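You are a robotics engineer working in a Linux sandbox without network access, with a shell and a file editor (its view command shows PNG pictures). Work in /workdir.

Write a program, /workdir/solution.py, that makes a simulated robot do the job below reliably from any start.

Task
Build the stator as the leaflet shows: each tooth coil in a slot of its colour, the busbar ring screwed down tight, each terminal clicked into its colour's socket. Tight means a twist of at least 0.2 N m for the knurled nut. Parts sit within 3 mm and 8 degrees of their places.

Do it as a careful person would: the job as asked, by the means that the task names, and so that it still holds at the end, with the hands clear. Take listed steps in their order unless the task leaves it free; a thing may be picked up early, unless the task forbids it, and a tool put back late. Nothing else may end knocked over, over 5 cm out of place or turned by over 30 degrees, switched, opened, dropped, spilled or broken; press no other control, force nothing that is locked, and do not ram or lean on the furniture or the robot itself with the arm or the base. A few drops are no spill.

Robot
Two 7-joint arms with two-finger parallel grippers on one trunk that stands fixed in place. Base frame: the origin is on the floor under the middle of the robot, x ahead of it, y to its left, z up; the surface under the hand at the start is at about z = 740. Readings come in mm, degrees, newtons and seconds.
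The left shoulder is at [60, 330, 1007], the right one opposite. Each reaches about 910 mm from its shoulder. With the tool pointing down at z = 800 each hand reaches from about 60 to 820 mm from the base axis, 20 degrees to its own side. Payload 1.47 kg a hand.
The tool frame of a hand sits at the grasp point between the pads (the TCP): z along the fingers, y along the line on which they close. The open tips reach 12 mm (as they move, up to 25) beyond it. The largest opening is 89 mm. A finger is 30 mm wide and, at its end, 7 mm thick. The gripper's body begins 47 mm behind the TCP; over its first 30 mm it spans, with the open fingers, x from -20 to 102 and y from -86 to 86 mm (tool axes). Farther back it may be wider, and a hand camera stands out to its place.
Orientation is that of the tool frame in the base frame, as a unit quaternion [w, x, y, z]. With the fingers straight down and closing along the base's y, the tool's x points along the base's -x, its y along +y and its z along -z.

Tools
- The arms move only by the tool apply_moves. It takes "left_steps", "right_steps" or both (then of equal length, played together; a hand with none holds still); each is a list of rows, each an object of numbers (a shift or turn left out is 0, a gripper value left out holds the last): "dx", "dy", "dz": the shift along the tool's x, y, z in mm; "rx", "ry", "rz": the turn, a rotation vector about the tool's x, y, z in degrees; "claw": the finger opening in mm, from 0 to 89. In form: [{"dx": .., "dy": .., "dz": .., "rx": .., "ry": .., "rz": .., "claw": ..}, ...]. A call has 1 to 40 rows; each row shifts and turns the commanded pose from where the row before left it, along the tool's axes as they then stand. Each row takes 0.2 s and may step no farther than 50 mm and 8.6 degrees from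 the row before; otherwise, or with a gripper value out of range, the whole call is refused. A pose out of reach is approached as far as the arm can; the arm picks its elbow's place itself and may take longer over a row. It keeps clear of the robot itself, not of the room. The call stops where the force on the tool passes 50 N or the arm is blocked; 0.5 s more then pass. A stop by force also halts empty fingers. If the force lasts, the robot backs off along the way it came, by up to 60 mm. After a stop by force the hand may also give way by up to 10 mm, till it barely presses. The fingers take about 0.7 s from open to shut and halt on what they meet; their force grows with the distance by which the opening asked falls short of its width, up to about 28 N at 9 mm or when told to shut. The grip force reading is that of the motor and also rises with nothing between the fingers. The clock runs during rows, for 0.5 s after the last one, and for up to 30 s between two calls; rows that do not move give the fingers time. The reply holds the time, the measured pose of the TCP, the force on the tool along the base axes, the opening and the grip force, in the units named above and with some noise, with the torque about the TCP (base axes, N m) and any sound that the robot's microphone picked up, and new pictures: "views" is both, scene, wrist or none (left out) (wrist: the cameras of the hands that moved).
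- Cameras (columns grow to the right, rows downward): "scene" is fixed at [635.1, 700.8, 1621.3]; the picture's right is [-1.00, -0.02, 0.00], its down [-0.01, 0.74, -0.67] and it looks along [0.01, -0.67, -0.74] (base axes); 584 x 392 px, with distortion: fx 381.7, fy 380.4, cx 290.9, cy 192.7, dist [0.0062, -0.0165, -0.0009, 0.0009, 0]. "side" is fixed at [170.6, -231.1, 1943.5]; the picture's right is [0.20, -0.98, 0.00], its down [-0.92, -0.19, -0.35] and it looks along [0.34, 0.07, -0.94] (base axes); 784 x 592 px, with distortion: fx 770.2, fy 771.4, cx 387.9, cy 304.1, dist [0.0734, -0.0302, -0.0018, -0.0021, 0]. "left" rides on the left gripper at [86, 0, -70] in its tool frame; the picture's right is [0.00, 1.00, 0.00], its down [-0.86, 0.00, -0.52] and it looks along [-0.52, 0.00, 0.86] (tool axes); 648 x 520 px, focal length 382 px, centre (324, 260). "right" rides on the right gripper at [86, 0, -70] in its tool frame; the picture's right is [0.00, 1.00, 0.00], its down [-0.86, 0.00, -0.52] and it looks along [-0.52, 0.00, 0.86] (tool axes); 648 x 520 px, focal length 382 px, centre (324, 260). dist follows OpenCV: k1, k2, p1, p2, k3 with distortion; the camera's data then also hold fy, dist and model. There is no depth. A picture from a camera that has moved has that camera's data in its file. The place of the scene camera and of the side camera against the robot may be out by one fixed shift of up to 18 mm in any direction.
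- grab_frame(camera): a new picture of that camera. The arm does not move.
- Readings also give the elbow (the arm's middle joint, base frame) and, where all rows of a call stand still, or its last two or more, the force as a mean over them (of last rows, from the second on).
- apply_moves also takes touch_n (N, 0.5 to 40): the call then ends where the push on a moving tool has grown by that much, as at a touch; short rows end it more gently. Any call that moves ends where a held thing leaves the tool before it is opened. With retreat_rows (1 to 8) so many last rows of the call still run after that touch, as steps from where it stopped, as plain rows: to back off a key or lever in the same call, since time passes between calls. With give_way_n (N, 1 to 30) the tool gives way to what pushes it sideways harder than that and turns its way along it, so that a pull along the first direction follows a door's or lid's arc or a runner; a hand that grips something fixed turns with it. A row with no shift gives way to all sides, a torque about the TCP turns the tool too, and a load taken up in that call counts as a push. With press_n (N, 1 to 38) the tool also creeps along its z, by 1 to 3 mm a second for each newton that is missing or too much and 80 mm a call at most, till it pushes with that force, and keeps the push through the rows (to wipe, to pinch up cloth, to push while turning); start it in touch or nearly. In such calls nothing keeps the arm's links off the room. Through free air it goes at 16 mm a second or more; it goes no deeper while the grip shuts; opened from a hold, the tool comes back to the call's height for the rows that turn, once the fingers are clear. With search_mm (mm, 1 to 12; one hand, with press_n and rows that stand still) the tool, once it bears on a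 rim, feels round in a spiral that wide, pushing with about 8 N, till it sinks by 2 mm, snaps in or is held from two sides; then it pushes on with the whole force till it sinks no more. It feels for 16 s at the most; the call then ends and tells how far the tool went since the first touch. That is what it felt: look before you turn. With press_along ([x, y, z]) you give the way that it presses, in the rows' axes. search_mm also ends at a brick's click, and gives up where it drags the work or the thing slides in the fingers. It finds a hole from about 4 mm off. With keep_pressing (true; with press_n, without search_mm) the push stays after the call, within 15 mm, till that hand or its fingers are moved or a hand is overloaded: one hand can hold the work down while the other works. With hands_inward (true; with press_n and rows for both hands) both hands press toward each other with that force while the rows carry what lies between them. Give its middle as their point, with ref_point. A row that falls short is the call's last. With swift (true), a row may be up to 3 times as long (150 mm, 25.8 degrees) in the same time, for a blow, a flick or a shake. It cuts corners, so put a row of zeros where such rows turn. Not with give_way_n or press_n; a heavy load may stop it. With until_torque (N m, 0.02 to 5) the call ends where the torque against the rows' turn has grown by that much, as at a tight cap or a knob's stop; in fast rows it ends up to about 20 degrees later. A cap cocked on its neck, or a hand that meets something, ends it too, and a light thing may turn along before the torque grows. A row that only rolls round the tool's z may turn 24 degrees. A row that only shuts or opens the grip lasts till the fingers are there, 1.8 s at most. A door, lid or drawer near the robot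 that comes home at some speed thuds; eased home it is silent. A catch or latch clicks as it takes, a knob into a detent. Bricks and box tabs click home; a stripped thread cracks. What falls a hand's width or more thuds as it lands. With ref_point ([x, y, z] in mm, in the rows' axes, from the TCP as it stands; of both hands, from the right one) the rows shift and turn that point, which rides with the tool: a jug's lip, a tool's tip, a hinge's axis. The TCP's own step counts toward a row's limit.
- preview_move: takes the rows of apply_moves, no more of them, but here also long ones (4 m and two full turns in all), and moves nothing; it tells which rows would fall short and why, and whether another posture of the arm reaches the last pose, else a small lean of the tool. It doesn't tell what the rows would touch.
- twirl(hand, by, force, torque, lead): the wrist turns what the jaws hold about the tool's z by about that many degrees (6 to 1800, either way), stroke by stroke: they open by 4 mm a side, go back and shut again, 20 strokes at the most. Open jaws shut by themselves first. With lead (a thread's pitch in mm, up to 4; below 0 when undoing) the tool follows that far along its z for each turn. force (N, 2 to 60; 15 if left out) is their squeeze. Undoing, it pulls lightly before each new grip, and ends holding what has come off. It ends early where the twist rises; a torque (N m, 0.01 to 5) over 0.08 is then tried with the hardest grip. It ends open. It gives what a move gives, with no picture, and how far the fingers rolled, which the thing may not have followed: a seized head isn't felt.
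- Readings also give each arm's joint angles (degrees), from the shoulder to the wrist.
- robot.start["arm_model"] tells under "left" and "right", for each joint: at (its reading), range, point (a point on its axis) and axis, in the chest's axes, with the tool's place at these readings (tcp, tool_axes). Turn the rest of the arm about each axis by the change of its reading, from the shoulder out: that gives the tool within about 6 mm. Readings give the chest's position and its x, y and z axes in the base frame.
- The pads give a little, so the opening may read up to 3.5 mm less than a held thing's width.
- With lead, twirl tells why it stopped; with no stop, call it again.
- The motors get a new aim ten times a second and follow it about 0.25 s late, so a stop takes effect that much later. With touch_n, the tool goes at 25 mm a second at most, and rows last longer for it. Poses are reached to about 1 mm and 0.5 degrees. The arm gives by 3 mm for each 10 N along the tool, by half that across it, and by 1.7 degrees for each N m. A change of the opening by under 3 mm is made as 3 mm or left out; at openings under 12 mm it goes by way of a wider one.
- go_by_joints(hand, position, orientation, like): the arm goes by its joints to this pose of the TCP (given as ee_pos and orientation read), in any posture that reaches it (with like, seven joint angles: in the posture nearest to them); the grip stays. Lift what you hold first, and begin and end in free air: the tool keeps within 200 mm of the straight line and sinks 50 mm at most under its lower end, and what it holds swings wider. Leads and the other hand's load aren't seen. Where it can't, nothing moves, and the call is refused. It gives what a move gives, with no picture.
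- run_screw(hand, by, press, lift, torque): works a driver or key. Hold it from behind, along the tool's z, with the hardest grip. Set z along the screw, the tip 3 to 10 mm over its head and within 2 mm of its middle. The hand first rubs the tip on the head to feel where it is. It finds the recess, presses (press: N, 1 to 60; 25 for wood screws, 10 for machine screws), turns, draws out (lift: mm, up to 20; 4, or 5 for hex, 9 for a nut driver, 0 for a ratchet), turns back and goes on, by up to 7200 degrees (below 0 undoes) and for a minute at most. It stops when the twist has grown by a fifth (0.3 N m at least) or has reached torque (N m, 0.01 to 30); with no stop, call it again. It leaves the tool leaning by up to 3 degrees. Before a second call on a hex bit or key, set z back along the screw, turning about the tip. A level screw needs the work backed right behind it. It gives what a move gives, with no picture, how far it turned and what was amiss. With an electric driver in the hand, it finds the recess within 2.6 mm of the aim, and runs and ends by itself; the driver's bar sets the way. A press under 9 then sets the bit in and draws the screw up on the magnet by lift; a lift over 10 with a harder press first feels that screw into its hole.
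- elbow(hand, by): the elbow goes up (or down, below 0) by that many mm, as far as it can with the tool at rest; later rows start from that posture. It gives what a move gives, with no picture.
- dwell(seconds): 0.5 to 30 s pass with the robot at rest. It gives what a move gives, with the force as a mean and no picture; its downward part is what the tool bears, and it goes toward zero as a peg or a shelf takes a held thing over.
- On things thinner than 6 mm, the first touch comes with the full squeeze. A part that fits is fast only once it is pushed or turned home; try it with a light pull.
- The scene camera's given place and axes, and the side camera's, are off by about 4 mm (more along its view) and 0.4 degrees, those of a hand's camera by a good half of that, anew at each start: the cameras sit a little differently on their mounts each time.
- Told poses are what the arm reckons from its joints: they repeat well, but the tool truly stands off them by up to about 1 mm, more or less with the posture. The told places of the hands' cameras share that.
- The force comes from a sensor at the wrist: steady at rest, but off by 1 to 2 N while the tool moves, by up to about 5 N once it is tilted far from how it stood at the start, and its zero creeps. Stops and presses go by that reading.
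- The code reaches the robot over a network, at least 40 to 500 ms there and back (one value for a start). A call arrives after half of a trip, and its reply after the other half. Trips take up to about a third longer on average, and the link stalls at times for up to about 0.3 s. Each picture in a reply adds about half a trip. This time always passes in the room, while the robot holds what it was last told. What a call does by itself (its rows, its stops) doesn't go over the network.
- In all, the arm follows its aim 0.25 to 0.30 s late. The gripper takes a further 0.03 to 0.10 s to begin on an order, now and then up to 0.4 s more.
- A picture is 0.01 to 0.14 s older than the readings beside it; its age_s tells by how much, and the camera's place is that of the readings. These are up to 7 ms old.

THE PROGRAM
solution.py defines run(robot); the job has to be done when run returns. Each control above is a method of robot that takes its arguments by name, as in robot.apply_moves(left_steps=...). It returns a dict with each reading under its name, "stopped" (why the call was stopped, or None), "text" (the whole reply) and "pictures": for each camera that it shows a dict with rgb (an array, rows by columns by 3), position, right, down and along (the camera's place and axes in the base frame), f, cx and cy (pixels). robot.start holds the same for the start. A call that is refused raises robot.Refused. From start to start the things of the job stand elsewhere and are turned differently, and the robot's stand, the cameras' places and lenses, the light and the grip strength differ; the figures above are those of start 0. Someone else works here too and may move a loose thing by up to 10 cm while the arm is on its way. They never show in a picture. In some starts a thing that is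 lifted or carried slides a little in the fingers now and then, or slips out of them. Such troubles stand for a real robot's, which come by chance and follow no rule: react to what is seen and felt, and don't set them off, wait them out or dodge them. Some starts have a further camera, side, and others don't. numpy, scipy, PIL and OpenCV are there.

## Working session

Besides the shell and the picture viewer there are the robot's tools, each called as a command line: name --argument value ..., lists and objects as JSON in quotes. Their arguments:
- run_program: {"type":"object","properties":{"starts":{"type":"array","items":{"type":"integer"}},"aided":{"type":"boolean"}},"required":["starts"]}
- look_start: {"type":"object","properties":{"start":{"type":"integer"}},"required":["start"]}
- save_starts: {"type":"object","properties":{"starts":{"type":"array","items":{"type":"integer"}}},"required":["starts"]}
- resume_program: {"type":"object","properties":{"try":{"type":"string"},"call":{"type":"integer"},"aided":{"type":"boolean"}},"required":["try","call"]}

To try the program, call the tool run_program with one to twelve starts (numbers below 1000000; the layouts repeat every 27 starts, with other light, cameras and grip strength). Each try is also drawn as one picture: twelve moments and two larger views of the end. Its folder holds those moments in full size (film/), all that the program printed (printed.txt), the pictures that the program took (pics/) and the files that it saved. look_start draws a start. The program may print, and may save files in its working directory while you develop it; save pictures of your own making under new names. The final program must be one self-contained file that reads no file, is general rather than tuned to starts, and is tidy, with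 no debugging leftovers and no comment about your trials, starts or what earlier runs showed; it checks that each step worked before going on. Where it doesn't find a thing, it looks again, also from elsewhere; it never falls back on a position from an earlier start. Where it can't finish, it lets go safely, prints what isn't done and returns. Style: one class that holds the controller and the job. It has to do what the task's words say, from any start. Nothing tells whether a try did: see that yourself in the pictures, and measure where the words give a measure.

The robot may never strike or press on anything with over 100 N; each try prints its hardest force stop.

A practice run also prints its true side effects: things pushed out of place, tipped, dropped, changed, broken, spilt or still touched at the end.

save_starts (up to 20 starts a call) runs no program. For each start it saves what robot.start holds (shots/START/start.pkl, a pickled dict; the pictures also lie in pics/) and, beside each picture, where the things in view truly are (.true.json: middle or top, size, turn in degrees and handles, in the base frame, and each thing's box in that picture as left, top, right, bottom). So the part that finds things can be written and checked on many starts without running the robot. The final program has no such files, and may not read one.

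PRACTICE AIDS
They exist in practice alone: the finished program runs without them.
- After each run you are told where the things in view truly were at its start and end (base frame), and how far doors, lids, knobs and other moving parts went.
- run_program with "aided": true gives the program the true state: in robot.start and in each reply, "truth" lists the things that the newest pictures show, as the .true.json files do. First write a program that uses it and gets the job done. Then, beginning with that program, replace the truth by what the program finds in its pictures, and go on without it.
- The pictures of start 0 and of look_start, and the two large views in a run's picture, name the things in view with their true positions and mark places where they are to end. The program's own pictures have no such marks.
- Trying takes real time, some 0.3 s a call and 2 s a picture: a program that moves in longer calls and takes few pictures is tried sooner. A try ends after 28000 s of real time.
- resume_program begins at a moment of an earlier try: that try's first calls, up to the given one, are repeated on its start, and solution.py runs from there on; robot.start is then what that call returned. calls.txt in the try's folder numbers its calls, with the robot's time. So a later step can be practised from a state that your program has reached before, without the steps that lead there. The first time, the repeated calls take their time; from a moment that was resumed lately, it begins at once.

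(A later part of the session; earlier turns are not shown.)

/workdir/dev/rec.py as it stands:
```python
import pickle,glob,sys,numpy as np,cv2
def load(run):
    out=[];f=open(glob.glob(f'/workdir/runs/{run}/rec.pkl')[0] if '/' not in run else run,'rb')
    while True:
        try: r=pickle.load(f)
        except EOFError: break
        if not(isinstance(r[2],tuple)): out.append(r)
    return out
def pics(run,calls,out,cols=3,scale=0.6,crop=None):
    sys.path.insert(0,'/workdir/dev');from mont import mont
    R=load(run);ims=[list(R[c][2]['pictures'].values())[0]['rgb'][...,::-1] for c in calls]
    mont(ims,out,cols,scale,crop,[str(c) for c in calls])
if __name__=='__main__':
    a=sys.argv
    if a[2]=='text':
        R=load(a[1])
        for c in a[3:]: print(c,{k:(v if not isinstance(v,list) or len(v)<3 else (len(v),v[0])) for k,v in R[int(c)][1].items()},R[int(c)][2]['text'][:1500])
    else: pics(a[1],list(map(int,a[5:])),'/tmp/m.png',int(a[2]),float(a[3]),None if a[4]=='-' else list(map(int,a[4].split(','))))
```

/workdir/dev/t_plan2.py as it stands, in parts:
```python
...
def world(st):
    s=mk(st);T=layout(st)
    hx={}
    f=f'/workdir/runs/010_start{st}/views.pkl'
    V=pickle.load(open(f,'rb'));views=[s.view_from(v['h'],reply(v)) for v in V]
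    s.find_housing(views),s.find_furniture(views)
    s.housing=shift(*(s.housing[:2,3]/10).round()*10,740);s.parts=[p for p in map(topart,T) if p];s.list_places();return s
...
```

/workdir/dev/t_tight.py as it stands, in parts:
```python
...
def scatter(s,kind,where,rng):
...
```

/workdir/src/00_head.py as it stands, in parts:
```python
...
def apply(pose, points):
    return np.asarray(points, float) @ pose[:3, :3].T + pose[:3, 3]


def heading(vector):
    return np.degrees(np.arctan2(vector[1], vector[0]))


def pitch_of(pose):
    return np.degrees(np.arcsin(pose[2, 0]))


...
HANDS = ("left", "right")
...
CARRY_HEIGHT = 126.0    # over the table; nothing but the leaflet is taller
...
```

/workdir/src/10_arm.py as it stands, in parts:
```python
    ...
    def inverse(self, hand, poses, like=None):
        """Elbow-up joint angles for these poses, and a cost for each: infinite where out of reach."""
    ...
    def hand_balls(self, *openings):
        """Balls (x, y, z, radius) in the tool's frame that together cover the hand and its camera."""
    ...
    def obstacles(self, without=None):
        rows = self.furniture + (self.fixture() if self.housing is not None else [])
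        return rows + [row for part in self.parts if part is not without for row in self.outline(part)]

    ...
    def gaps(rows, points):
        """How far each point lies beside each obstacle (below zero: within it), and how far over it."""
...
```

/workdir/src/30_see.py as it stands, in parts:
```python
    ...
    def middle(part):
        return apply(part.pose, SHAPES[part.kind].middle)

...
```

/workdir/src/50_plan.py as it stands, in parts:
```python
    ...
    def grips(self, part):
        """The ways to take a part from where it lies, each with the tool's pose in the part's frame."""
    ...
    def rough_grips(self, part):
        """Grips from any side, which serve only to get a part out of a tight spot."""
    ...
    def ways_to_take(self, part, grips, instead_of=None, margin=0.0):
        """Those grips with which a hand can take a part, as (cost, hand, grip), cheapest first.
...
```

```bash
cd /workdir && cat > dev/t_why.py <<'EOF'
exec(open('/workdir/dev/t_tight.py').read().split("\nif __name__")[0])
rng=np.random.default_rng(1);W=[world(st) for st in (1,2,3,4,7,8,12,13,19,21,22,25)];N=int(sys.argv[1])
for kind in sys.argv[2].split(','):
  for where in sys.argv[3].split(','):
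    shown=0
    for s in W:
        s.parts=[]
        for p in s.places: p.filled={'coil':False,'nut':p.kind in('coil','ring'),'terminal':p.kind!='terminal' or p.colour!='red'}[kind]
        for _ in range(N):
            p=scatter(s,kind,where,rng);s.parts=[p]
            G=s.grips(p)+s.rough_grips(p)
            if s.ways_to_take(p,G) or shown>6: continue
            shown+=1;rows=s.obstacles(without=p);best=[]
            P=np.array([p.pose@g.pose for g in G]);H=P.copy();H[:,2,3]+=CARRY_HEIGHT
            reach=np.any([np.isfinite(s.inverse(h,P)[1])&np.isfinite(s.inverse(h,H)[1]) for h in HANDS],0)
            for g,pose,r in zip(G,P,reach):
                B=s.hand_balls(g.width,g.opening);c=apply(pose,B[:,:3]);a,b=s.gaps(rows,c)
                room=np.where((a>0)&(b>0),np.hypot(a,b),np.maximum(a,b))-B[:,3:];i,j=np.unravel_index(room.argmin(),room.shape)
                best.append((round(room.min(),1),bool(r),round(heading(pose[:3,0])),round(pitch_of(pose)),B[i].round().astype(int).tolist(),int(j)-len(s.furniture)))
            best.sort(reverse=True)
            print(kind,where,s.housing[:2,3],(s.middle(p)-s.housing[:3,3])[:2].round(),round(heading(p.pose[:3,2])),'any',[float(best[0][0]),*best[0][1:4]],'reach',[[float(b[0]),*b[2:]] for b in best if b[1]][:2])
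EOF
python3 dev/t_why.py 5 terminal,nut edge,plate,leaf
```

```text
terminal edge [ 590. -100.] [113. -56.] 86 any [0.4, False, 176, 36] reach [[-2.9, 0, 0, [-41, 0, -90, 20], 13], [-3.3, 0, 0, [-41, 0, -90, 20], 13]]
terminal edge [ 580. -100.] [114. -28.] 96 any [-4.8, False, -30, -24] reach [[-7.0, 105, 46, [-15, -16, 25, 0], 0], [-7.0, -75, -46, [15, 16, 25, 0], 0]]
terminal edge [580. 100.] [122. -52.] -4 any [2.9, False, 15, 0] reach [[-4.7, 15, 0, [-15, -22, 25, 0], 0], [-4.7, 15, 0, [-15, -22, 25, 0], 0]]
terminal edge [580.  -0.] [121.  38.] 6 any [9.6, False, 0, 0] reach [[-6.0, 6, 0, [-15, -21, 25, 0], 0], [-6.7, 75, -24, [0, -33, -22, 17], 10]]
terminal edge [630. -50.] [121.  67.] 11 any [9.7, False, 0, 0] reach [[-6.0, 135, -46, [0, -40, -42, 18], 2], [-6.0, 135, -46, [0, -40, -42, 18], 2]]
terminal edge [580. 100.] [122. -23.] 24 any [-0.9, False, -15, -24] reach [[-3.0, -15, 0, [-41, 0, -90, 20], 14], [-3.5, 30, 0, [-41, 0, -90, 20], 13]]
terminal edge [ 630. -100.] [115. -12.] -81 any [-2.9, False, -15, -24] reach [[-15.2, 90, 46, [0, -34, -42, 18], 10], [-15.2, 90, 46, [0, -34, -42, 18], 10]]
terminal plate [ 590. -100.] [53. 82.] -2 any [-3.9, True, -120, 46] reach [[-3.9, -120, 46, [15, 16, 24, 0], 2], [-3.9, -120, 46, [15, 16, 24, 0], 2]]
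terminal plate [580. -90.] [-94.  26.] 164 any [-3.3, True, 135, 0] reach [[-3.3, 135, 0, [-15, -19, 25, 0], 1], [-3.3, 135, 0, [-15, -19, 25, 0], 1]]
terminal plate [580. -90.] [-83. -35.] 94 any [-3.1, True, -135, 0] reach [[-3.1, -135, 0, [0, -32, -22, 17], 2], [-3.1, -135, 0, [0, -32, -22, 17], 2]]
terminal plate [580.  50.] [ 93. -46.] 44 any [-0.8, False, -46, -12] reach [[-3.4, -60, 0, [-41, 0, -90, 20], 13], [-4.7, -60, 0, [-41, 0, -90, 20], 13]]
terminal plate [580.  50.] [43. 80.] 142 any [-7.1, True, 45, 0] reach [[-7.1, 45, 0, [0, 41, -42, 18], 10], [-7.1, 45, 0, [0, 41, -42, 18], 10]]
terminal plate [580.  50.] [ 61. -81.] -133 any [-0.7, False, 135, 46] reach [[-1.3, 137, 12, [0, 35, -22, 17], 10], [-1.3, -43, -12, [0, -35, -22, 17], 10]]
terminal plate [ 630. -100.] [89. 66.] -116 any [3.0, False, 75, 0] reach [[-2.0, -90, 46, [15, 12, 25, 0], 10], [-2.0, -90, 46, [15, 12, 25, 0], 10]]
terminal leaf [ 590. -100.] [218. -28.] -96 any [3.0, False, 180, 0] reach [[-5.1, -6, 36, [15, -24, 24, 0], -7], [-5.8, 180, -24, [-15, 17, 24, 0], -8]]
terminal leaf [ 590. -100.] [209.  11.] 155 any [6.4, False, 180, 0] reach [[-1.6, -30, 46, [8, -20, 25, 0], -8], [-1.6, -30, 46, [8, -20, 25, 0], -8]]
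terminal leaf [ 590. -100.] [211.  26.] -35 any [8.1, False, 180, 0] reach [[-1.9, -35, 46, [8, -21, 25, 0], -8], [-2.2, 145, -36, [-8, 21, 25, 0], -8]]
terminal leaf [ 590. -100.] [212. -42.] -44 any [7.9, False, 180, 0] reach [[-3.1, -44, 46, [8, -21, 25, 0], -8], [-3.4, 135, -46, [-15, 19, 25, 0], -7]]
terminal leaf [ 580. -100.] [ 200. -109.] -164 any [9.1, False, 180, 0] reach [[-2.4, 180, -24, [-15, -17, 25, 0], -8], [-2.4, 180, -24, [-15, -17, 25, 0], -8]]
terminal leaf [ 580. -100.] [209.   5.] -87 any [2.2, False, 180, 0] reach [[-5.3, 3, 36, [15, 24, 24, 0], -7], [-8.2, 165, -24, [84, 0, -72, 25], 10]]
terminal leaf [580. 100.] [215.  70.] 131 any [9.6, False, 180, 0] reach [[-1.7, 135, -46, [-8, 20, 25, 0], -8], [-1.7, -45, 46, [8, -20, 25, 0], -8]]
nut edge [580.  -0.] [118.  42.] 0 any [5.9, False, 0, 0] reach [[-3.1, 0, 0, [-15, 13, 25, 0], 0], [-3.1, 0, 0, [-15, 13, 25, 0], 0]]
nut edge [580.  -0.] [117.  30.] 0 any [5.2, False, 0, 0] reach [[-7.7, 71, -36, [15, -26, 24, 0], 0], [-7.7, -109, 36, [-15, 26, 24, 0], 0]]
nut edge [630. -50.] [121. -58.] 0 any [8.5, False, 0, 0] reach [[-5.2, -5, 12, [0, -34, -66, 24], 10], [-6.6, 60, 46, [-15, -24, 24, 0], 0]]
nut edge [580.  50.] [120. -86.] 0 any [7.9, False, 180, 0] reach [[-3.0, 30, 24, [-15, -24, 24, 0], 0], [-3.0, 30, 24, [-15, -24, 24, 0], 0]]
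nut edge [580.  50.] [120. -19.] 36 any [8.0, False, 0, 0] reach [[-4.8, -15, 0, [-15, -13, 25, 0], 1], [-8.4, 180, 0, [15, 14, 25, 0], 1]]
nut edge [ 630. -100.] [113. -36.] 173 any [3.6, False, -15, 0] reach [[-5.2, 90, 46, [0, -25, -22, 17], 10], [-5.2, -90, -46, [0, 25, -22, 17], 10]]
nut plate [ 580. -100.] [55. 77.] 0 any [-0.2, True, 54, -12] reach [[-0.2, 54, -12, [-15, 13, 25, 0], 2], [-0.2, -126, 12, [15, -13, 25, 0], 2]]
nut plate [580. 100.] [48. 82.] 0 any [-3.5, True, 63, -12] reach [[-3.5, 63, -12, [0, -39, -42, 18], 9], [-3.5, 45, 0, [0, 37, -42, 18], 10]]
nut plate [580. -90.] [55. 77.] 0 any [-0.7, True, 52, -12] reach [[-0.7, 52, -12, [-15, 13, 25, 0], 2], [-0.7, -128, 12, [15, -13, 25, 0], 2]]
nut plate [580.  -0.] [-32.  86.] 134 any [-2.5, True, 135, 0] reach [[-2.5, 135, 0, [0, -29, -22, 17], 2], [-2.5, -45, 0, [0, 29, -22, 17], 2]]
nut plate [630. -50.] [101. -29.] 0 any [-3.4, False, -30, 0] reach [[-9.6, -15, 12, [-15, -26, 24, 0], 1], [-12.4, -15, 24, [0, -39, -42, 18], 10]]
nut plate [ 580. -100.] [-89.  32.] 0 any [-2.9, True, 135, 0] reach [[-2.9, 135, 0, [-15, -24, 24, 0], 1], [-2.9, 135, 0, [-15, -24, 24, 0], 1]]
nut plate [580. 100.] [-28. -93.] 0 any [-7.0, True, 45, 0] reach [[-7.0, 45, 0, [0, 29, -22, 17], 9], [-7.0, 45, 0, [0, 29, -22, 17], 9]]
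nut leaf [ 590. -100.] [ 220. -136.] 6 any [3.7, False, 180, 0] reach [[-4.1, 165, -46, [-8, 26, 24, 0], -7], [-4.1, -15, 46, [8, -26, 24, 0], -7]]
nut leaf [ 590. -100.] [ 212. -105.] 0 any [8.6, False, 180, 0] reach [[-1.8, 172, -36, [-15, 13, 25, 0], -8], [-1.8, -8, 36, [15, -13, 25, 0], -8]]
nut leaf [ 590. -100.] [215.  20.] 0 any [6.6, False, 180, 0] reach [[-1.8, 0, 36, [15, 13, 25, 0], -8], [-3.7, -15, 46, [15, -24, 24, 0], -7]]
nut leaf [ 580. -100.] [203. -96.] 0 any [5.3, False, 180, 0] reach [[-3.4, -13, 46, [15, -26, 24, 0], -7], [-3.8, -15, 46, [15, -24, 24, 0], -7]]
nut leaf [ 580. -100.] [ 203. -122.] -44 any [6.4, False, 180, 0] reach [[-0.3, 180, -24, [-15, -21, 25, 0], -7], [-3.5, -15, 46, [15, -22, 25, 0], -7]]
nut leaf [ 580. -100.] [204. -54.] -43 any [6.6, False, 180, 0] reach [[-3.6, 0, 24, [84, 0, -72, 25], -4], [-3.8, 45, 46, [15, 19, 25, 0], -7]]
nut leaf [ 580. -100.] [203.   2.] 0 any [1.8, False, 165, 0] reach [[-4.0, -5, 36, [-41, 0, -110, 20], 10], [-5.2, -30, 46, [15, -24, 24, 0], -7]]
```

```bash
cd /workdir && cat > dev/moved.py <<'EOF'
"""which loose things jumped, and when (from the truth in the replies)"""
import sys,glob;sys.path.insert(0,'/workdir/dev')
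from rec import load
import numpy as np
for pat in sys.argv[1:]:
  for d in sorted(glob.glob(f'/workdir/runs/{pat}*')):
    run=d.split('/')[-1];R=load(run);last={};o=[]
    N={int(l.split()[0]):l.split()[3] for l in open(d+'/log.txt') if l[0].isdigit()}
    H=[t for r in R for t in r[2].get('truth',[]) if 'housing' in t['name']];H=np.array(H[0]['centre']) if H else np.zeros(3)
    for i,r in enumerate(R):
        if not r[2].get('pictures'): continue
        for t in r[2].get('truth',[]):
            c=np.array(t['centre']);k=t['name']
            if k in last and np.linalg.norm(c-last[k][1])>4 and c[2]<780 and np.linalg.norm((c-H)[:2])>60:
                o.append(f"{k} {last[k][0]}-{i} {(last[k][1]-H)[:2].round().astype(int).tolist()}->{(c-H)[:2].round().astype(int).tolist()} z{c[2]:.0f}")
            last[k]=(i,c)
    print(run,H[:2],' | '.join(o))
EOF
python3 dev/moved.py 016 017; python3 - <<'EOF'
import sys;sys.path.insert(0,'/workdir/dev')
from rec import load
R=load('017_start44');print([t['name'] for t in R[0][2]['truth']]);print(R[0][2]['truth'][0])
EOF
```

```text
016_start28 [0. 0.] red tooth coil 0-0 [723, -69]->[730, -155] z771 | yellow tooth coil 0-0 [431, -272]->[562, 337] z771 | blue tooth coil 0-0 [736, 372]->[615, 271] z771 | red tooth coil 0-0 [730, -155]->[747, 18] z771 | yellow tooth coil 0-0 [562, 337]->[567, 79] z771 | blue tooth coil 0-0 [615, 271]->[666, -278] z771 | knurled nut 0-0 [451, 90]->[481, 180] z747 | red tooth coil 0-6 [747, 18]->[723, -69] z771 | yellow tooth coil 0-6 [567, 79]->[431, -272] z771 | blue tooth coil 0-6 [666, -278]->[736, 372] z771 | red tooth coil 6-6 [723, -69]->[730, -155] z771 | yellow tooth coil 6-6 [431, -272]->[562, 337] z771 | blue tooth coil 6-6 [736, 372]->[615, 271] z771 | red tooth coil 6-6 [730, -155]->[747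, 18] z771 | yellow tooth coil 6-6 [562, 337]->[567, 79] z771 | blue tooth coil 6-6 [615, 271]->[666, -278] z771 | knurled nut 0-6 [481, 180]->[451, 90] z747 | knurled nut 6-6 [451, 90]->[481, 180] z747 | red tooth coil 6-8 [747, 18]->[723, -69] z771 | yellow tooth coil 6-8 [567, 79]->[431, -272] z771 | blue tooth coil 6-8 [666, -278]->[736, 372] z771 | red tooth coil 8-8 [723, -69]->[730, -155] z771 | yellow tooth coil 8-8 [431, -272]->[562, 337] z771 | blue tooth coil 8-8 [736, 372]->[615, 271] z771 | red tooth coil 8-8 [730, -155]->[747, 18] z771 | yellow tooth coil 8-8 [562, 337]->[567, 79] z771 | blue tooth coil 8-8 [615, 271]->[666, -278] z771 | knurled nut 6-8 [481, 180]->[451, 90] z747 | knurled nut 8-8 [451, 90]->[481, 180] z747 | red tooth coil 8-10 [747, 18]->[723, -69] z771 | yellow tooth coil 8-10 [567, 79]->[431, -272] z771 | blue tooth coil 8-10 [666, -278]->[736, 372] z771 | red tooth coil 10-10 [723, -69]->[730, -155] z771 | yellow tooth coil 10-10 [431, -272]->[562, 337] z771 | blue tooth coil 10-10 [736, 372]->[615, 271] z771 | red tooth coil 10-10 [730, -155]->[747, 18] z771 | yellow tooth coil 10-10 [562, 337]->[567, 79] z771 | blue tooth coil 10-10 [615, 271]->[666, -278] z771 | knurled nut 8-10 [481, 180]->[451, 90] z747 | knurled nut 10-10 [451, 90]->[481, 180] z747 | red tooth coil 10-12 [747, 18]->[723, -69] z771 | yellow tooth coil 10-12 [567, 79]->[431, -272] z771 | blue tooth coil 10-12 [666, -278]->[736, 372] z771 | red tooth coil 12-12 [723, -69]->[730, -155] z771 | yellow tooth coil 12-12 [431, -272]->[562, 337] z771 | blue tooth coil 12-12 [736, 372]->[615, 271] z771 | red tooth coil 12-12 [730, -155]->[747, 18] z771 | yellow tooth coil 12-12 [562, 337]->[567, 79] z771 | blue tooth coil 12-12 [615, 271]->[666, -278] z771 | knurled nut 10-12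 [481, 180]->[451, 90] z747 | knurled nut 12-12 [451, 90]->[481, 180] z747 | red tooth coil 12-15 [747, 18]->[723, -69] z771 | yellow tooth coil 12-15 [567, 79]->[431, -272] z771 | blue tooth coil 12-15 [666, -278]->[736, 372] z771 | red tooth coil 15-15 [723, -69]->[730, -155] z771 | yellow tooth coil 15-15 [431, -272]->[562, 337] z771 | blue tooth coil 15-15 [736, 372]->[615, 271] z771 | red tooth coil 15-15 [730, -155]->[747, 18] z771 | yellow tooth coil 15-15 [562, 337]->[567, 79] z771 | blue tooth coil 15-15 [615, 271]->[666, -278] z771 | knurled nut 12-15 [481, 180]->[451, 90] z747 | knurled nut 15-15 [451, 90]->[481, 180] z747 | red tooth coil 15-17 [747, 18]->[723, -69] z771 | yellow tooth coil 15-17 [567, 79]->[431, -272] z771 | blue tooth coil 15-17 [666, -278]->[736, 372] z771 | red tooth coil 17-17 [723, -69]->[730, -155] z771 | yellow tooth coil 17-17 [431, -272]->[562, 337] z771 | blue tooth coil 17-17 [736, 372]->[615, 271] z771 | red tooth coil 17-17 [730, -155]->[747, 18] z771 | yellow tooth coil 17-17 [562, 337]->[567, 79] z771 | blue tooth coil 17-17 [615, 271]->[666, -278] z771 | knurled nut 15-17 [481, 180]->[451, 90] z747 | knurled nut 17-17 [451, 90]->[481, 180] z747 | red tooth coil 17-19 [747, 18]->[723, -69] z771 | yellow tooth coil 17-19 [567, 79]->[431, -272] z771 | blue tooth coil 17-19 [666, -278]->[736, 372] z771 | red tooth coil 19-19 [723, -69]->[730, -155] z771 | yellow tooth coil 19-19 [431, -272]->[562, 337] z771 | blue tooth coil 19-19 [736, 372]->[615, 271] z771 | red tooth coil 19-19 [730, -155]->[747, 18] z771 | yellow tooth coil 19-19 [562, 337]->[567, 79] z771 | blue tooth coil 19-19 [615, 271]->[666, -278] z771 | knurled nut 17-19 [481, 180]->[451, 90] z747 | knurled nut 19-19 [451, 90]->[481, 180] z747 | red tooth coil 19-21 [747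, 18]->[723, -69] z771 | yellow tooth coil 19-21 [567, 79]->[431, -272] z771 | blue tooth coil 19-21 [666, -278]->[736, 372] z771 | red tooth coil 21-21 [723, -69]->[730, -155] z771 | yellow tooth coil 21-21 [431, -272]->[562, 337] z771 | blue tooth coil 21-21 [736, 372]->[615, 271] z771 | red tooth coil 21-21 [730, -155]->[747, 18] z771 | yellow tooth coil 21-21 [562, 337]->[567, 79] z771 | blue tooth coil 21-21 [615, 271]->[666, -278] z771 | knurled nut 19-21 [481, 180]->[451, 90] z747 | knurled nut 21-21 [451, 90]->[481, 180] z747 | red tooth coil 21-24 [747, 18]->[723, -69] z771 | yellow tooth coil 21-24 [567, 79]->[431, -272] z771 | blue tooth coil 21-24 [666, -278]->[736, 372] z771 | red tooth coil 24-24 [723, -69]->[730, -155] z771 | yellow tooth coil 24-24 [431, -272]->[562, 337] z771 | blue tooth coil 24-24 [736, 372]->[615, 271] z771 | red tooth coil 24-24 [730, -155]->[747, 18] z771 | yellow tooth coil 24-24 [562, 337]->[567, 79] z771 | blue tooth coil 24-24 [615, 271]->[666, -278] z771 | knurled nut 21-24 [481, 180]->[451, 90] z747 | knurled nut 24-24 [451, 90]->[481, 180] z747 | red tooth coil 24-26 [747, 18]->[723, -69] z771 | yellow tooth coil 24-26 [567, 79]->[431, -272] z771 | blue tooth coil 24-26 [666, -278]->[736, 372] z771 | red tooth coil 26-26 [723, -69]->[730, -155] z771 | yellow tooth coil 26-26 [431, -272]->[562, 337] z771 | blue tooth coil 26-26 [736, 372]->[615, 271] z771 | red tooth coil 26-26 [730, -155]->[747, 18] z771 | yellow tooth coil 26-26 [562, 337]->[567, 79] z771 | blue tooth coil 26-26 [615, 271]->[666, -278] z771 | knurled nut 24-26 [481, 180]->[451, 90] z747 | knurled nut 26-26 [451, 90]->[481, 180] z747 | red tooth coil 26-28 [747, 18]->[723, -69] z771 | yellow tooth coil 26-28 [567, 79]->[431, -272] z771 | blue tooth coil 26-28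 [666, -278]->[736, 372] z771 | red tooth coil 28-28 [723, -69]->[730, -155] z771 | yellow tooth coil 28-28 [431, -272]->[562, 337] z771 | blue tooth coil 28-28 [736, 372]->[615, 271] z771 | red tooth coil 28-28 [730, -155]->[747, 18] z771 | yellow tooth coil 28-28 [562, 337]->[567, 79] z771 | blue tooth coil 28-28 [615, 271]->[666, -278] z771 | knurled nut 26-28 [481, 180]->[451, 90] z747 | knurled nut 28-28 [451, 90]->[481, 180] z747 | red tooth coil 28-30 [747, 18]->[723, -69] z771 | yellow tooth coil 28-30 [567, 79]->[431, -272] z771 | blue tooth coil 28-30 [666, -278]->[736, 372] z771 | red tooth coil 30-30 [723, -69]->[730, -155] z771 | yellow tooth coil 30-30 [431, -272]->[562, 337] z771 | blue tooth coil 30-30 [736, 372]->[615, 271] z771 | red tooth coil 30-30 [730, -155]->[747, 18] z771 | yellow tooth coil 30-30 [562, 337]->[567, 79] z771 | blue tooth coil 30-30 [615, 271]->[666, -278] z771 | knurled nut 28-30 [481, 180]->[451, 90] z747 | knurled nut 30-30 [451, 90]->[481, 180] z747 | red tooth coil 30-32 [747, 18]->[723, -69] z771 | yellow tooth coil 30-32 [567, 79]->[431, -272] z771 | blue tooth coil 30-32 [666, -278]->[736, 372] z771 | red tooth coil 32-32 [723, -69]->[730, -155] z771 | yellow tooth coil 32-32 [431, -272]->[562, 337] z771 | blue tooth coil 32-32 [736, 372]->[615, 271] z771 | red tooth coil 32-32 [730, -155]->[747, 18] z771 | yellow tooth coil 32-32 [562, 337]->[567, 79] z771 | blue tooth coil 32-32 [615, 271]->[666, -278] z771 | knurled nut 30-32 [481, 180]->[451, 90] z747 | knurled nut 32-32 [451, 90]->[481, 180] z747 | red tooth coil 32-34 [747, 18]->[723, -69] z771 | yellow tooth coil 32-34 [567, 79]->[431, -272] z771 | blue tooth coil 32-34 [666, -278]->[736, 372] z771 | red tooth coil 34-34 [723, -69]->[730, -155] z771 | yellow tooth coil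 34-34 [431, -272]->[562, 337] z771 | blue tooth coil 34-34 [736, 372]->[615, 271] z771 | red tooth coil 34-34 [730, -155]->[747, 18] z771 | yellow tooth coil 34-34 [562, 337]->[567, 79] z771 | blue tooth coil 34-34 [615, 271]->[666, -278] z771 | knurled nut 32-34 [481, 180]->[451, 90] z747 | knurled nut 34-34 [451, 90]->[481, 180] z747 | red tooth coil 34-38 [747, 18]->[723, -69] z771 | yellow tooth coil 34-38 [567, 79]->[431, -272] z771 | blue tooth coil 34-38 [666, -278]->[736, 372] z771 | red tooth coil 38-38 [723, -69]->[730, -155] z771 | yellow tooth coil 38-38 [431, -272]->[562, 337] z771 | blue tooth coil 38-38 [736, 372]->[615, 271] z771 | red tooth coil 38-38 [730, -155]->[747, 18] z771 | yellow tooth coil 38-38 [562, 337]->[567, 79] z771 | blue tooth coil 38-38 [615, 271]->[666, -278] z771 | knurled nut 34-38 [481, 180]->[451, 90] z747 | knurled nut 38-38 [451, 90]->[481, 180] z747 | red tooth coil 38-40 [747, 18]->[723, -69] z771 | yellow tooth coil 38-40 [567, 79]->[431, -272] z771 | blue tooth coil 38-40 [666, -278]->[736, 372] z771 | red tooth coil 40-40 [723, -69]->[730, -155] z771 | yellow tooth coil 40-40 [431, -272]->[562, 337] z771 | blue tooth coil 40-40 [736, 372]->[615, 271] z771 | red tooth coil 40-40 [730, -155]->[747, 18] z771 | yellow tooth coil 40-40 [562, 337]->[567, 79] z771 | blue tooth coil 40-40 [615, 271]->[666, -278] z771 | knurled nut 38-40 [481, 180]->[451, 90] z747 | knurled nut 40-40 [451, 90]->[481, 180] z747 | red tooth coil 40-43 [747, 18]->[723, -69] z771 | yellow tooth coil 40-43 [567, 79]->[431, -272] z771 | blue tooth coil 40-43 [666, -278]->[736, 372] z771 | red tooth coil 43-43 [723, -69]->[730, -155] z771 | yellow tooth coil 43-43 [431, -272]->[562, 337] z771 | blue tooth coil 43-43 [736, 372]->[615, 271] z771 | red tooth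 coil 43-43 [730, -155]->[747, 18] z771 | yellow tooth coil 43-43 [562, 337]->[567, 79] z771 | blue tooth coil 43-43 [615, 271]->[666, -278] z771 | knurled nut 40-43 [481, 180]->[451, 90] z747 | knurled nut 43-43 [451, 90]->[481, 180] z747 | red tooth coil 43-45 [747, 18]->[723, -69] z771 | yellow tooth coil 43-45 [567, 79]->[431, -272] z771 | blue tooth coil 43-45 [666, -278]->[736, 372] z771 | red tooth coil 45-45 [723, -69]->[730, -155] z771 | yellow tooth coil 45-45 [431, -272]->[562, 337] z771 | blue tooth coil 45-45 [736, 372]->[615, 271] z771 | red tooth coil 45-45 [730, -155]->[747, 18] z771 | yellow tooth coil 45-45 [562, 337]->[567, 79] z771 | blue tooth coil 45-45 [615, 271]->[666, -278] z771 | knurled nut 43-45 [481, 180]->[451, 90] z747 | knurled nut 45-45 [451, 90]->[481, 180] z747 | red tooth coil 45-47 [747, 18]->[723, -69] z771 | yellow tooth coil 45-47 [567, 79]->[431, -272] z771 | blue tooth coil 45-47 [666, -278]->[736, 372] z771 | red tooth coil 47-47 [723, -69]->[730, -155] z771 | yellow tooth coil 47-47 [431, -272]->[562, 337] z771 | blue tooth coil 47-47 [736, 372]->[615, 271] z771 | red tooth coil 47-47 [730, -155]->[747, 18] z771 | yellow tooth coil 47-47 [562, 337]->[567, 79] z771 | blue tooth coil 47-47 [615, 271]->[666, -278] z771 | knurled nut 45-47 [481, 180]->[451, 90] z747 | knurled nut 47-47 [451, 90]->[481, 180] z747 | red tooth coil 47-50 [747, 18]->[723, -69] z771 | yellow tooth coil 47-50 [567, 79]->[431, -272] z771 | blue tooth coil 47-50 [666, -278]->[736, 372] z771 | red tooth coil 50-50 [723, -69]->[730, -155] z771 | yellow tooth coil 50-50 [431, -272]->[562, 337] z771 | blue tooth coil 50-50 [736, 372]->[615, 271] z771 | red tooth coil 50-50 [730, -155]->[747, 18] z771 | yellow tooth coil 50-50 [562, 337]->[567, 79] z771 | blue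 tooth coil 50-50 [615, 271]->[666, -278] z771 | knurled nut 47-50 [481, 180]->[451, 90] z747 | knurled nut 50-50 [451, 90]->[481, 180] z747 | red tooth coil 50-54 [747, 18]->[723, -69] z771 | yellow tooth coil 50-54 [567, 79]->[431, -272] z771 | blue tooth coil 50-54 [666, -278]->[736, 372] z771 | red tooth coil 54-54 [723, -69]->[730, -155] z771 | yellow tooth coil 54-54 [431, -272]->[562, 337] z771 | blue tooth coil 54-54 [736, 372]->[615, 271] z771 | red tooth coil 54-54 [730, -155]->[747, 18] z771 | yellow tooth coil 54-54 [562, 337]->[567, 79] z771 | blue tooth coil 54-54 [615, 271]->[666, -278] z771 | knurled nut 50-54 [481, 180]->[451, 90] z747 | knurled nut 54-54 [451, 90]->[481, 180] z747 | red tooth coil 54-71 [747, 18]->[723, -69] z771 | yellow tooth coil 54-71 [567, 79]->[431, -272] z771 | blue tooth coil 54-71 [666, -278]->[736, 372] z771 | yellow tooth coil 71-71 [431, -272]->[562, 337] z771 | blue tooth coil 71-71 [736, 372]->[615, 271] z771 | red tooth coil 71-71 [557, -59]->[747, 18] z771 | yellow tooth coil 71-71 [562, 337]->[567, 79] z771 | blue tooth coil 71-71 [615, 271]->[666, -278] z771 | knurled nut 54-71 [481, 180]->[451, 90] z747 | knurled nut 71-71 [451, 90]->[481, 180] z747 | yellow tooth coil 71-91 [567, 79]->[431, -272] z771 | blue tooth coil 71-91 [666, -278]->[736, 372] z771 | yellow tooth coil 91-91 [431, -272]->[562, 337] z771 | blue tooth coil 91-91 [736, 372]->[615, 271] z771 | red tooth coil 91-91 [557, -59]->[747, 18] z771 | yellow tooth coil 91-91 [562, 337]->[567, 79] z771 | blue tooth coil 91-91 [615, 271]->[666, -278] z771 | knurled nut 71-91 [481, 180]->[451, 90] z747 | knurled nut 91-91 [451, 90]->[481, 180] z747 | yellow tooth coil 91-102 [567, 79]->[431, -272] z771 | blue tooth coil 91-102 [666, -278]->[736, 372] z771 | yellow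 tooth coil 102-102 [431, -272]->[562, 337] z771 | blue tooth coil 102-102 [736, 372]->[615, 271] z771 | red tooth coil 102-102 [557, -59]->[783, -48] z753 | yellow tooth coil 102-102 [562, 337]->[567, 79] z771 | blue tooth coil 102-102 [615, 271]->[666, -278] z771 | knurled nut 91-102 [481, 180]->[451, 90] z747 | knurled nut 102-102 [451, 90]->[481, 180] z747 | yellow tooth coil 102-106 [567, 79]->[431, -272] z771 | blue tooth coil 102-106 [666, -278]->[736, 372] z771 | yellow tooth coil 106-106 [431, -272]->[562, 337] z771 | blue tooth coil 106-106 [736, 372]->[615, 271] z771 | red tooth coil 106-106 [557, -59]->[783, -48] z753 | yellow tooth coil 106-106 [562, 337]->[567, 79] z771 | blue tooth coil 106-106 [615, 271]->[666, -278] z771 | knurled nut 102-106 [481, 180]->[451, 90] z747 | knurled nut 106-106 [451, 90]->[481, 180] z747 | yellow tooth coil 106-108 [567, 79]->[431, -272] z771 | blue tooth coil 106-108 [666, -278]->[736, 372] z771 | yellow tooth coil 108-108 [431, -272]->[562, 337] z771 | blue tooth coil 108-108 [736, 372]->[615, 271] z771 | red tooth coil 108-108 [557, -59]->[783, -48] z753 | yellow tooth coil 108-108 [562, 337]->[567, 79] z771 | blue tooth coil 108-108 [615, 271]->[666, -278] z771 | knurled nut 106-108 [481, 180]->[451, 90] z747 | knurled nut 108-108 [451, 90]->[481, 180] z747 | yellow tooth coil 108-110 [567, 79]->[431, -272] z771 | blue tooth coil 108-110 [666, -278]->[736, 372] z771 | yellow tooth coil 110-110 [431, -272]->[562, 337] z771 | blue tooth coil 110-110 [736, 372]->[615, 271] z771 | red tooth coil 110-110 [557, -59]->[783, -48] z753 | yellow tooth coil 110-110 [562, 337]->[567, 79] z771 | blue tooth coil 11...
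< truncated lines 1-12 >
...nut 0-6 [775, 68]->[387, 22] z747 | knurled nut 6-6 [387, 22]->[775, 68] z747 | red tooth coil 6-8 [601, 449]->[486, 391] z771 | yellow tooth coil 6-8 [483, 335]->[772, -68] z771 | blue tooth coil 6-8 [468, -280]->[862, 293] z771 | red tooth coil 8-8 [486, 391]->[746, -9] z771 | yellow tooth coil 8-8 [772, -68]->[721, 388] z771 | blue tooth coil 8-8 [862, 293]->[393, 89] z771 | red tooth coil 8-8 [746, -9]->[601, 449] z771 | yellow tooth coil 8-8 [721, 388]->[483, 335] z771 | blue tooth coil 8-8 [393, 89]->[468, -280] z771 | knurled nut 6-8 [775, 68]->[387, 22] z747 | knurled nut 8-8 [387, 22]->[775, 68] z747 | red tooth coil 8-10 [601, 449]->[486, 391] z771 | yellow tooth coil 8-10 [483, 335]->[772, -68] z771 | blue tooth coil 8-10 [468, -280]->[862, 293] z771 | red tooth coil 10-10 [486, 391]->[746, -9] z771 | yellow tooth coil 10-10 [772, -68]->[721, 388] z771 | blue tooth coil 10-10 [862, 293]->[393, 89] z771 | red tooth coil 10-10 [746, -9]->[601, 449] z771 | yellow tooth coil 10-10 [721, 388]->[483, 335] z771 | blue tooth coil 10-10 [393, 89]->[468, -280] z771 | knurled nut 8-10 [775, 68]->[387, 22] z747 | knurled nut 10-10 [387, 22]->[775, 68] z747 | red tooth coil 10-12 [601, 449]->[486, 391] z771 | yellow tooth coil 10-12 [483, 335]->[772, -68] z771 | blue tooth coil 10-12 [468, -280]->[862, 293] z771 | red tooth coil 12-12 [486, 391]->[746, -9] z771 | yellow tooth coil 12-12 [772, -68]->[721, 388] z771 | blue tooth coil 12-12 [862, 293]->[393, 89] z771 | red tooth coil 12-12 [746, -9]->[601, 449] z771 | yellow tooth coil 12-12 [721, 388]->[483, 335] z771 | blue tooth coil 12-12 [393, 89]->[468, -280] z771 | knurled nut 10-12 [775, 68]->[387, 22] z747 | knurled nut 12-12 [387, 22]->[775, 68] z747 | red tooth coil 12-15 [601, 449]->[486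, 391] z771 | yellow tooth coil 12-15 [483, 335]->[772, -68] z771 | blue tooth coil 12-15 [468, -280]->[862, 293] z771 | red tooth coil 15-15 [486, 391]->[746, -9] z771 | yellow tooth coil 15-15 [772, -68]->[721, 388] z771 | blue tooth coil 15-15 [862, 293]->[393, 89] z771 | red tooth coil 15-15 [746, -9]->[601, 449] z771 | yellow tooth coil 15-15 [721, 388]->[483, 335] z771 | blue tooth coil 15-15 [393, 89]->[468, -280] z771 | knurled nut 12-15 [775, 68]->[387, 22] z747 | knurled nut 15-15 [387, 22]->[775, 68] z747 | red tooth coil 15-17 [601, 449]->[486, 391] z771 | yellow tooth coil 15-17 [483, 335]->[772, -68] z771 | blue tooth coil 15-17 [468, -280]->[862, 293] z771 | red tooth coil 17-17 [486, 391]->[746, -9] z771 | yellow tooth coil 17-17 [772, -68]->[721, 388] z771 | blue tooth coil 17-17 [862, 293]->[393, 89] z771 | red tooth coil 17-17 [746, -9]->[601, 449] z771 | yellow tooth coil 17-17 [721, 388]->[483, 335] z771 | blue tooth coil 17-17 [393, 89]->[468, -280] z771 | knurled nut 15-17 [775, 68]->[387, 22] z747 | knurled nut 17-17 [387, 22]->[775, 68] z747 | red tooth coil 17-19 [601, 449]->[486, 391] z771 | yellow tooth coil 17-19 [483, 335]->[772, -68] z771 | blue tooth coil 17-19 [468, -280]->[862, 293] z771 | red tooth coil 19-19 [486, 391]->[746, -9] z771 | yellow tooth coil 19-19 [772, -68]->[721, 388] z771 | blue tooth coil 19-19 [862, 293]->[393, 89] z771 | red tooth coil 19-19 [746, -9]->[601, 449] z771 | yellow tooth coil 19-19 [721, 388]->[483, 335] z771 | blue tooth coil 19-19 [393, 89]->[468, -280] z771 | knurled nut 17-19 [775, 68]->[387, 22] z747 | knurled nut 19-19 [387, 22]->[775, 68] z747 | red tooth coil 19-21 [601, 449]->[486, 391] z771 | yellow tooth coil 19-21 [483, 335]->[772, -68] z771 | blue tooth coil 19-21 [468, -280]->[862, 293] z771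 | red tooth coil 21-21 [486, 391]->[746, -9] z771 | yellow tooth coil 21-21 [772, -68]->[721, 388] z771 | blue tooth coil 21-21 [862, 293]->[393, 89] z771 | red tooth coil 21-21 [746, -9]->[601, 449] z771 | yellow tooth coil 21-21 [721, 388]->[483, 335] z771 | blue tooth coil 21-21 [393, 89]->[468, -280] z771 | knurled nut 19-21 [775, 68]->[387, 22] z747 | knurled nut 21-21 [387, 22]->[775, 68] z747 | red tooth coil 21-24 [601, 449]->[486, 391] z771 | yellow tooth coil 21-24 [483, 335]->[772, -68] z771 | blue tooth coil 21-24 [468, -280]->[862, 293] z771 | red tooth coil 24-24 [486, 391]->[746, -9] z771 | yellow tooth coil 24-24 [772, -68]->[721, 388] z771 | blue tooth coil 24-24 [862, 293]->[393, 89] z771 | red tooth coil 24-24 [746, -9]->[601, 449] z771 | yellow tooth coil 24-24 [721, 388]->[483, 335] z771 | blue tooth coil 24-24 [393, 89]->[468, -280] z771 | knurled nut 21-24 [775, 68]->[387, 22] z747 | knurled nut 24-24 [387, 22]->[775, 68] z747 | red tooth coil 24-26 [601, 449]->[486, 391] z771 | yellow tooth coil 24-26 [483, 335]->[772, -68] z771 | blue tooth coil 24-26 [468, -280]->[862, 293] z771 | red tooth coil 26-26 [486, 391]->[746, -9] z771 | yellow tooth coil 26-26 [772, -68]->[721, 388] z771 | blue tooth coil 26-26 [862, 293]->[393, 89] z771 | red tooth coil 26-26 [746, -9]->[601, 449] z771 | yellow tooth coil 26-26 [721, 388]->[483, 335] z771 | blue tooth coil 26-26 [393, 89]->[468, -280] z771 | knurled nut 24-26 [775, 68]->[387, 22] z747 | knurled nut 26-26 [387, 22]->[775, 68] z747 | red tooth coil 26-28 [601, 449]->[486, 391] z771 | yellow tooth coil 26-28 [483, 335]->[772, -68] z771 | blue tooth coil 26-28 [468, -280]->[862, 293] z771 | red tooth coil 28-28 [486, 391]->[746, -9] z771 | yellow tooth coil 28-28 [772, -68]->[721, 388] z771 | blue tooth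 coil 28-28 [862, 293]->[393, 89] z771 | red tooth coil 28-28 [746, -9]->[601, 449] z771 | yellow tooth coil 28-28 [721, 388]->[483, 335] z771 | blue tooth coil 28-28 [393, 89]->[468, -280] z771 | knurled nut 26-28 [775, 68]->[387, 22] z747 | knurled nut 28-28 [387, 22]->[775, 68] z747 | red tooth coil 28-30 [601, 449]->[486, 391] z771 | yellow tooth coil 28-30 [483, 335]->[772, -68] z771 | blue tooth coil 28-30 [468, -280]->[862, 293] z771 | red tooth coil 30-30 [486, 391]->[746, -9] z771 | yellow tooth coil 30-30 [772, -68]->[721, 388] z771 | blue tooth coil 30-30 [862, 293]->[393, 89] z771 | red tooth coil 30-30 [746, -9]->[601, 449] z771 | yellow tooth coil 30-30 [721, 388]->[483, 335] z771 | blue tooth coil 30-30 [393, 89]->[468, -280] z771 | knurled nut 28-30 [775, 68]->[387, 22] z747 | knurled nut 30-30 [387, 22]->[775, 68] z747 | red tooth coil 30-32 [601, 449]->[486, 391] z771 | yellow tooth coil 30-32 [483, 335]->[772, -68] z771 | blue tooth coil 30-32 [468, -280]->[862, 293] z771 | red tooth coil 32-32 [486, 391]->[746, -9] z771 | yellow tooth coil 32-32 [772, -68]->[721, 388] z771 | blue tooth coil 32-32 [862, 293]->[393, 89] z771 | red tooth coil 32-32 [746, -9]->[601, 449] z771 | yellow tooth coil 32-32 [721, 388]->[483, 335] z771 | blue tooth coil 32-32 [393, 89]->[468, -280] z771 | knurled nut 30-32 [775, 68]->[387, 22] z747 | knurled nut 32-32 [387, 22]->[775, 68] z747 | red tooth coil 32-34 [601, 449]->[486, 391] z771 | yellow tooth coil 32-34 [483, 335]->[772, -68] z771 | blue tooth coil 32-34 [468, -280]->[862, 293] z771 | red tooth coil 34-34 [486, 391]->[746, -9] z771 | yellow tooth coil 34-34 [772, -68]->[721, 388] z771 | blue tooth coil 34-34 [862, 293]->[393, 89] z771 | red tooth coil 34-34 [746, -9]->[601, 449] z771 | yellow tooth coil 34-34 [721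, 388]->[483, 335] z771 | blue tooth coil 34-34 [393, 89]->[468, -280] z771 | knurled nut 32-34 [775, 68]->[387, 22] z747 | knurled nut 34-34 [387, 22]->[775, 68] z747 | red tooth coil 34-38 [601, 449]->[486, 391] z771 | yellow tooth coil 34-38 [483, 335]->[772, -68] z771 | blue tooth coil 34-38 [468, -280]->[862, 293] z771 | red tooth coil 38-38 [486, 391]->[746, -9] z771 | yellow tooth coil 38-38 [772, -68]->[721, 388] z771 | blue tooth coil 38-38 [862, 293]->[393, 89] z771 | red tooth coil 38-38 [746, -9]->[601, 449] z771 | yellow tooth coil 38-38 [721, 388]->[483, 335] z771 | blue tooth coil 38-38 [393, 89]->[468, -280] z771 | knurled nut 34-38 [775, 68]->[387, 22] z747 | knurled nut 38-38 [387, 22]->[775, 68] z747 | red tooth coil 38-40 [601, 449]->[486, 391] z771 | yellow tooth coil 38-40 [483, 335]->[772, -68] z771 | blue tooth coil 38-40 [468, -280]->[862, 293] z771 | red tooth coil 40-40 [486, 391]->[746, -9] z771 | yellow tooth coil 40-40 [772, -68]->[721, 388] z771 | blue tooth coil 40-40 [862, 293]->[393, 89] z771 | red tooth coil 40-40 [746, -9]->[601, 449] z771 | yellow tooth coil 40-40 [721, 388]->[483, 335] z771 | blue tooth coil 40-40 [393, 89]->[468, -280] z771 | knurled nut 38-40 [775, 68]->[387, 22] z747 | knurled nut 40-40 [387, 22]->[775, 68] z747 | red tooth coil 40-42 [601, 449]->[486, 391] z771 | yellow tooth coil 40-42 [483, 335]->[772, -68] z771 | blue tooth coil 40-42 [468, -280]->[862, 293] z771 | red tooth coil 42-42 [486, 391]->[746, -9] z771 | yellow tooth coil 42-42 [772, -68]->[721, 388] z771 | blue tooth coil 42-42 [862, 293]->[393, 89] z771 | red tooth coil 42-42 [746, -9]->[601, 449] z771 | yellow tooth coil 42-42 [721, 388]->[483, 335] z771 | blue tooth coil 42-42 [393, 89]->[468, -280] z771 | knurled nut 40-42 [775, 68]->[387, 22] z747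 | knurled nut 42-42 [387, 22]->[775, 68] z747 | red tooth coil 42-44 [601, 449]->[486, 391] z771 | yellow tooth coil 42-44 [483, 335]->[772, -68] z771 | blue tooth coil 42-44 [468, -280]->[862, 293] z771 | red tooth coil 44-44 [486, 391]->[746, -9] z771 | yellow tooth coil 44-44 [772, -68]->[721, 388] z771 | blue tooth coil 44-44 [862, 293]->[393, 89] z771 | red tooth coil 44-44 [746, -9]->[601, 449] z771 | yellow tooth coil 44-44 [721, 388]->[483, 335] z771 | blue tooth coil 44-44 [393, 89]->[468, -280] z771 | knurled nut 42-44 [775, 68]->[387, 22] z747 | knurled nut 44-44 [387, 22]->[775, 68] z747 | red tooth coil 44-46 [601, 449]->[486, 391] z771 | yellow tooth coil 44-46 [483, 335]->[772, -68] z771 | blue tooth coil 44-46 [468, -280]->[862, 293] z771 | red tooth coil 46-46 [486, 391]->[746, -9] z771 | yellow tooth coil 46-46 [772, -68]->[721, 388] z771 | blue tooth coil 46-46 [862, 293]->[393, 89] z771 | red tooth coil 46-46 [746, -9]->[601, 449] z771 | yellow tooth coil 46-46 [721, 388]->[483, 335] z771 | blue tooth coil 46-46 [393, 89]->[468, -280] z771 | knurled nut 44-46 [775, 68]->[387, 22] z747 | knurled nut 46-46 [387, 22]->[775, 68] z747 | red tooth coil 46-48 [601, 449]->[486, 391] z771 | yellow tooth coil 46-48 [483, 335]->[772, -68] z771 | blue tooth coil 46-48 [468, -280]->[862, 293] z771 | red tooth coil 48-48 [486, 391]->[746, -9] z771 | yellow tooth coil 48-48 [772, -68]->[721, 388] z771 | blue tooth coil 48-48 [862, 293]->[393, 89] z771 | red tooth coil 48-48 [746, -9]->[601, 449] z771 | yellow tooth coil 48-48 [721, 388]->[483, 335] z771 | blue tooth coil 48-48 [393, 89]->[468, -280] z771 | knurled nut 46-48 [775, 68]->[387, 22] z747 | knurled nut 48-48 [387, 22]->[775, 68] z747 | red tooth coil 48-52 [601, 449]->[486, 391] z771 | yellow tooth coil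 48-52 [483, 335]->[772, -68] z771 | blue tooth coil 48-52 [468, -280]->[862, 293] z771 | red tooth coil 52-52 [486, 391]->[746, -9] z771 | yellow tooth coil 52-52 [772, -68]->[721, 388] z771 | blue tooth coil 52-52 [862, 293]->[393, 89] z771 | red tooth coil 52-52 [746, -9]->[601, 449] z771 | yellow tooth coil 52-52 [721, 388]->[483, 335] z771 | blue tooth coil 52-52 [393, 89]->[468, -280] z771 | knurled nut 48-52 [775, 68]->[387, 22] z747 | knurled nut 52-52 [387, 22]->[775, 68] z747 | red tooth coil 52-70 [601, 449]->[486, 391] z771 | yellow tooth coil 52-70 [483, 335]->[772, -68] z771 | blue tooth coil 52-70 [468, -280]->[862, 293] z771 | red tooth coil 70-70 [486, 391]->[746, -9] z771 | yellow tooth coil 70-70 [772, -68]->[721, 388] z771 | blue tooth coil 70-70 [862, 293]->[393, 89] z771 | yellow tooth coil 70-70 [721, 388]->[483, 335] z771 | blue tooth coil 70-70 [393, 89]->[468, -280] z771 | knurled nut 52-70 [775, 68]->[387, 22] z747 | knurled nut 70-70 [387, 22]->[775, 68] z747 | yellow tooth coil 70-88 [483, 335]->[772, -68] z771 | blue tooth coil 70-88 [468, -280]->[862, 293] z771 | red tooth coil 88-88 [557, -91]->[746, -9] z771 | yellow tooth coil 88-88 [772, -68]->[721, 388] z771 | blue tooth coil 88-88 [862, 293]->[393, 89] z771 | yellow tooth coil 88-88 [721, 388]->[483, 335] z771 | blue tooth coil 88-88 [393, 89]->[468, -280] z771 | knurled nut 70-88 [775, 68]->[387, 22] z747 | knurled nut 88-88 [387, 22]->[775, 68] z747 | yellow tooth coil 88-107 [483, 335]->[772, -68] z771 | blue tooth coil 88-107 [468, -280]->[862, 293] z771 | yellow tooth coil 107-107 [772, -68]->[721, 388] z771 | blue tooth coil 107-107 [862, 293]->[393, 89] z771 | yellow tooth coil 107-107 [721, 388]->[483, 335] z771 | blue tooth coil 107-107 [393, 89]->[468, -280] z771 | knurled nut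 88-107 [775, 68]->[387, 22] z747 | knurled nut 107-107 [387, 22]->[775, 68] z747 | yellow tooth coil 107-124 [483, 335]->[772, -68] z771 | blue tooth coil 107-124 [468, -280]->[862, 293] z771 | yellow tooth coil 124-124 [772, -68]->[721, 388] z771 | blue tooth coil 124-124 [862, 293]->[393, 89] z771 | blue tooth coil 124-124 [393, 89]->[468, -280] z771 | knurled nut 107-124 [775, 68]->[387, 22] z747 | knurled nut 124-124 [387, 22]->[775, 68] z747 | yellow tooth coil 124-144 [616, -20]->[772, -68] z771 | blue tooth coil 124-144 [468, -280]->[862, 293] z771 | blue tooth coil 144-144 [862, 293]->[393, 89] z771 | blue tooth coil 144-144 [393, 89]->[468, -280] z771 | knurled nut 124-144 [775, 68]->[387, 22] z747 | knurled nut 144-144 [387, 22]->[775, 68] z747 | yellow tooth coil 144-160 [616, -20]->[527, 149] z771 | blue tooth coil 144-160 [468, -280]->[862, 293] z771 | blue tooth coil 160-160 [862, 293]->[393, 89] z771 | blue tooth coil 160-160 [393, 89]->[468, -280] z771 | knurled nut 144-160 [775, 68]->[387, 22] z747 | knurled nut 160-160 [387, 22]->[775, 68] z747 | blue tooth coil 160-177 [468, -280]->[862, 293] z771 | blue tooth coil 177-177 [862, 293]->[393, 89] z771 | blue tooth coil 177-177 [393, 89]->[468, -280] z771 | knurled nut 160-177 [775, 68]->[387, 22] z747 | knurled nut 177-177 [387, 22]->[775, 68] z747 | blue tooth coil 177-195 [468, -280]->[862, 293] z771 | blue tooth coil 195-195 [862, 293]->[393, 89] z771 | knurled nut 177-195 [775, 68]->[387, 22] z747 | knurled nut 195-195 [387, 22]->[775, 68] z747 | blue tooth coil 195-212 [615, -80]->[862, 293] z771 | knurled nut 195-212 [775, 68]->[387, 22] z747 | knurled nut 212-212 [387, 22]->[775, 68] z747 | knurled nut 212-230 [775, 68]->[387, 22] z747 | knurled nut 230-230 [387, 22]->[775, 68] z747 | knurled nut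 230-247 [775, 68]->[387, 22] z747 | knurled nut 247-247 [387, 22]->[775, 68] z747 | knurled nut 277-277 [580, 40]->[775, 68] z747 | knurled nut 293-293 [580, 40]->[525, 151] z747
['red tooth coil', 'yellow tooth coil', 'blue tooth coil', 'red tooth coil', 'yellow tooth coil', 'blue tooth coil', 'red tooth coil', 'yellow tooth coil', 'blue tooth coil', 'busbar ring', 'knurled nut', 'knurled nut', 'red terminal', 'yellow terminal', 'blue terminal', 'terminal holder']
{'name': 'red tooth coil', 'centre': [486.0, 391.0, 771.0], 'size': [31.0, 27.0, 62.0], 'yaw': -106.0, 'tilt': 0, 'foot_top_z': [740.0, 802.0]}
```

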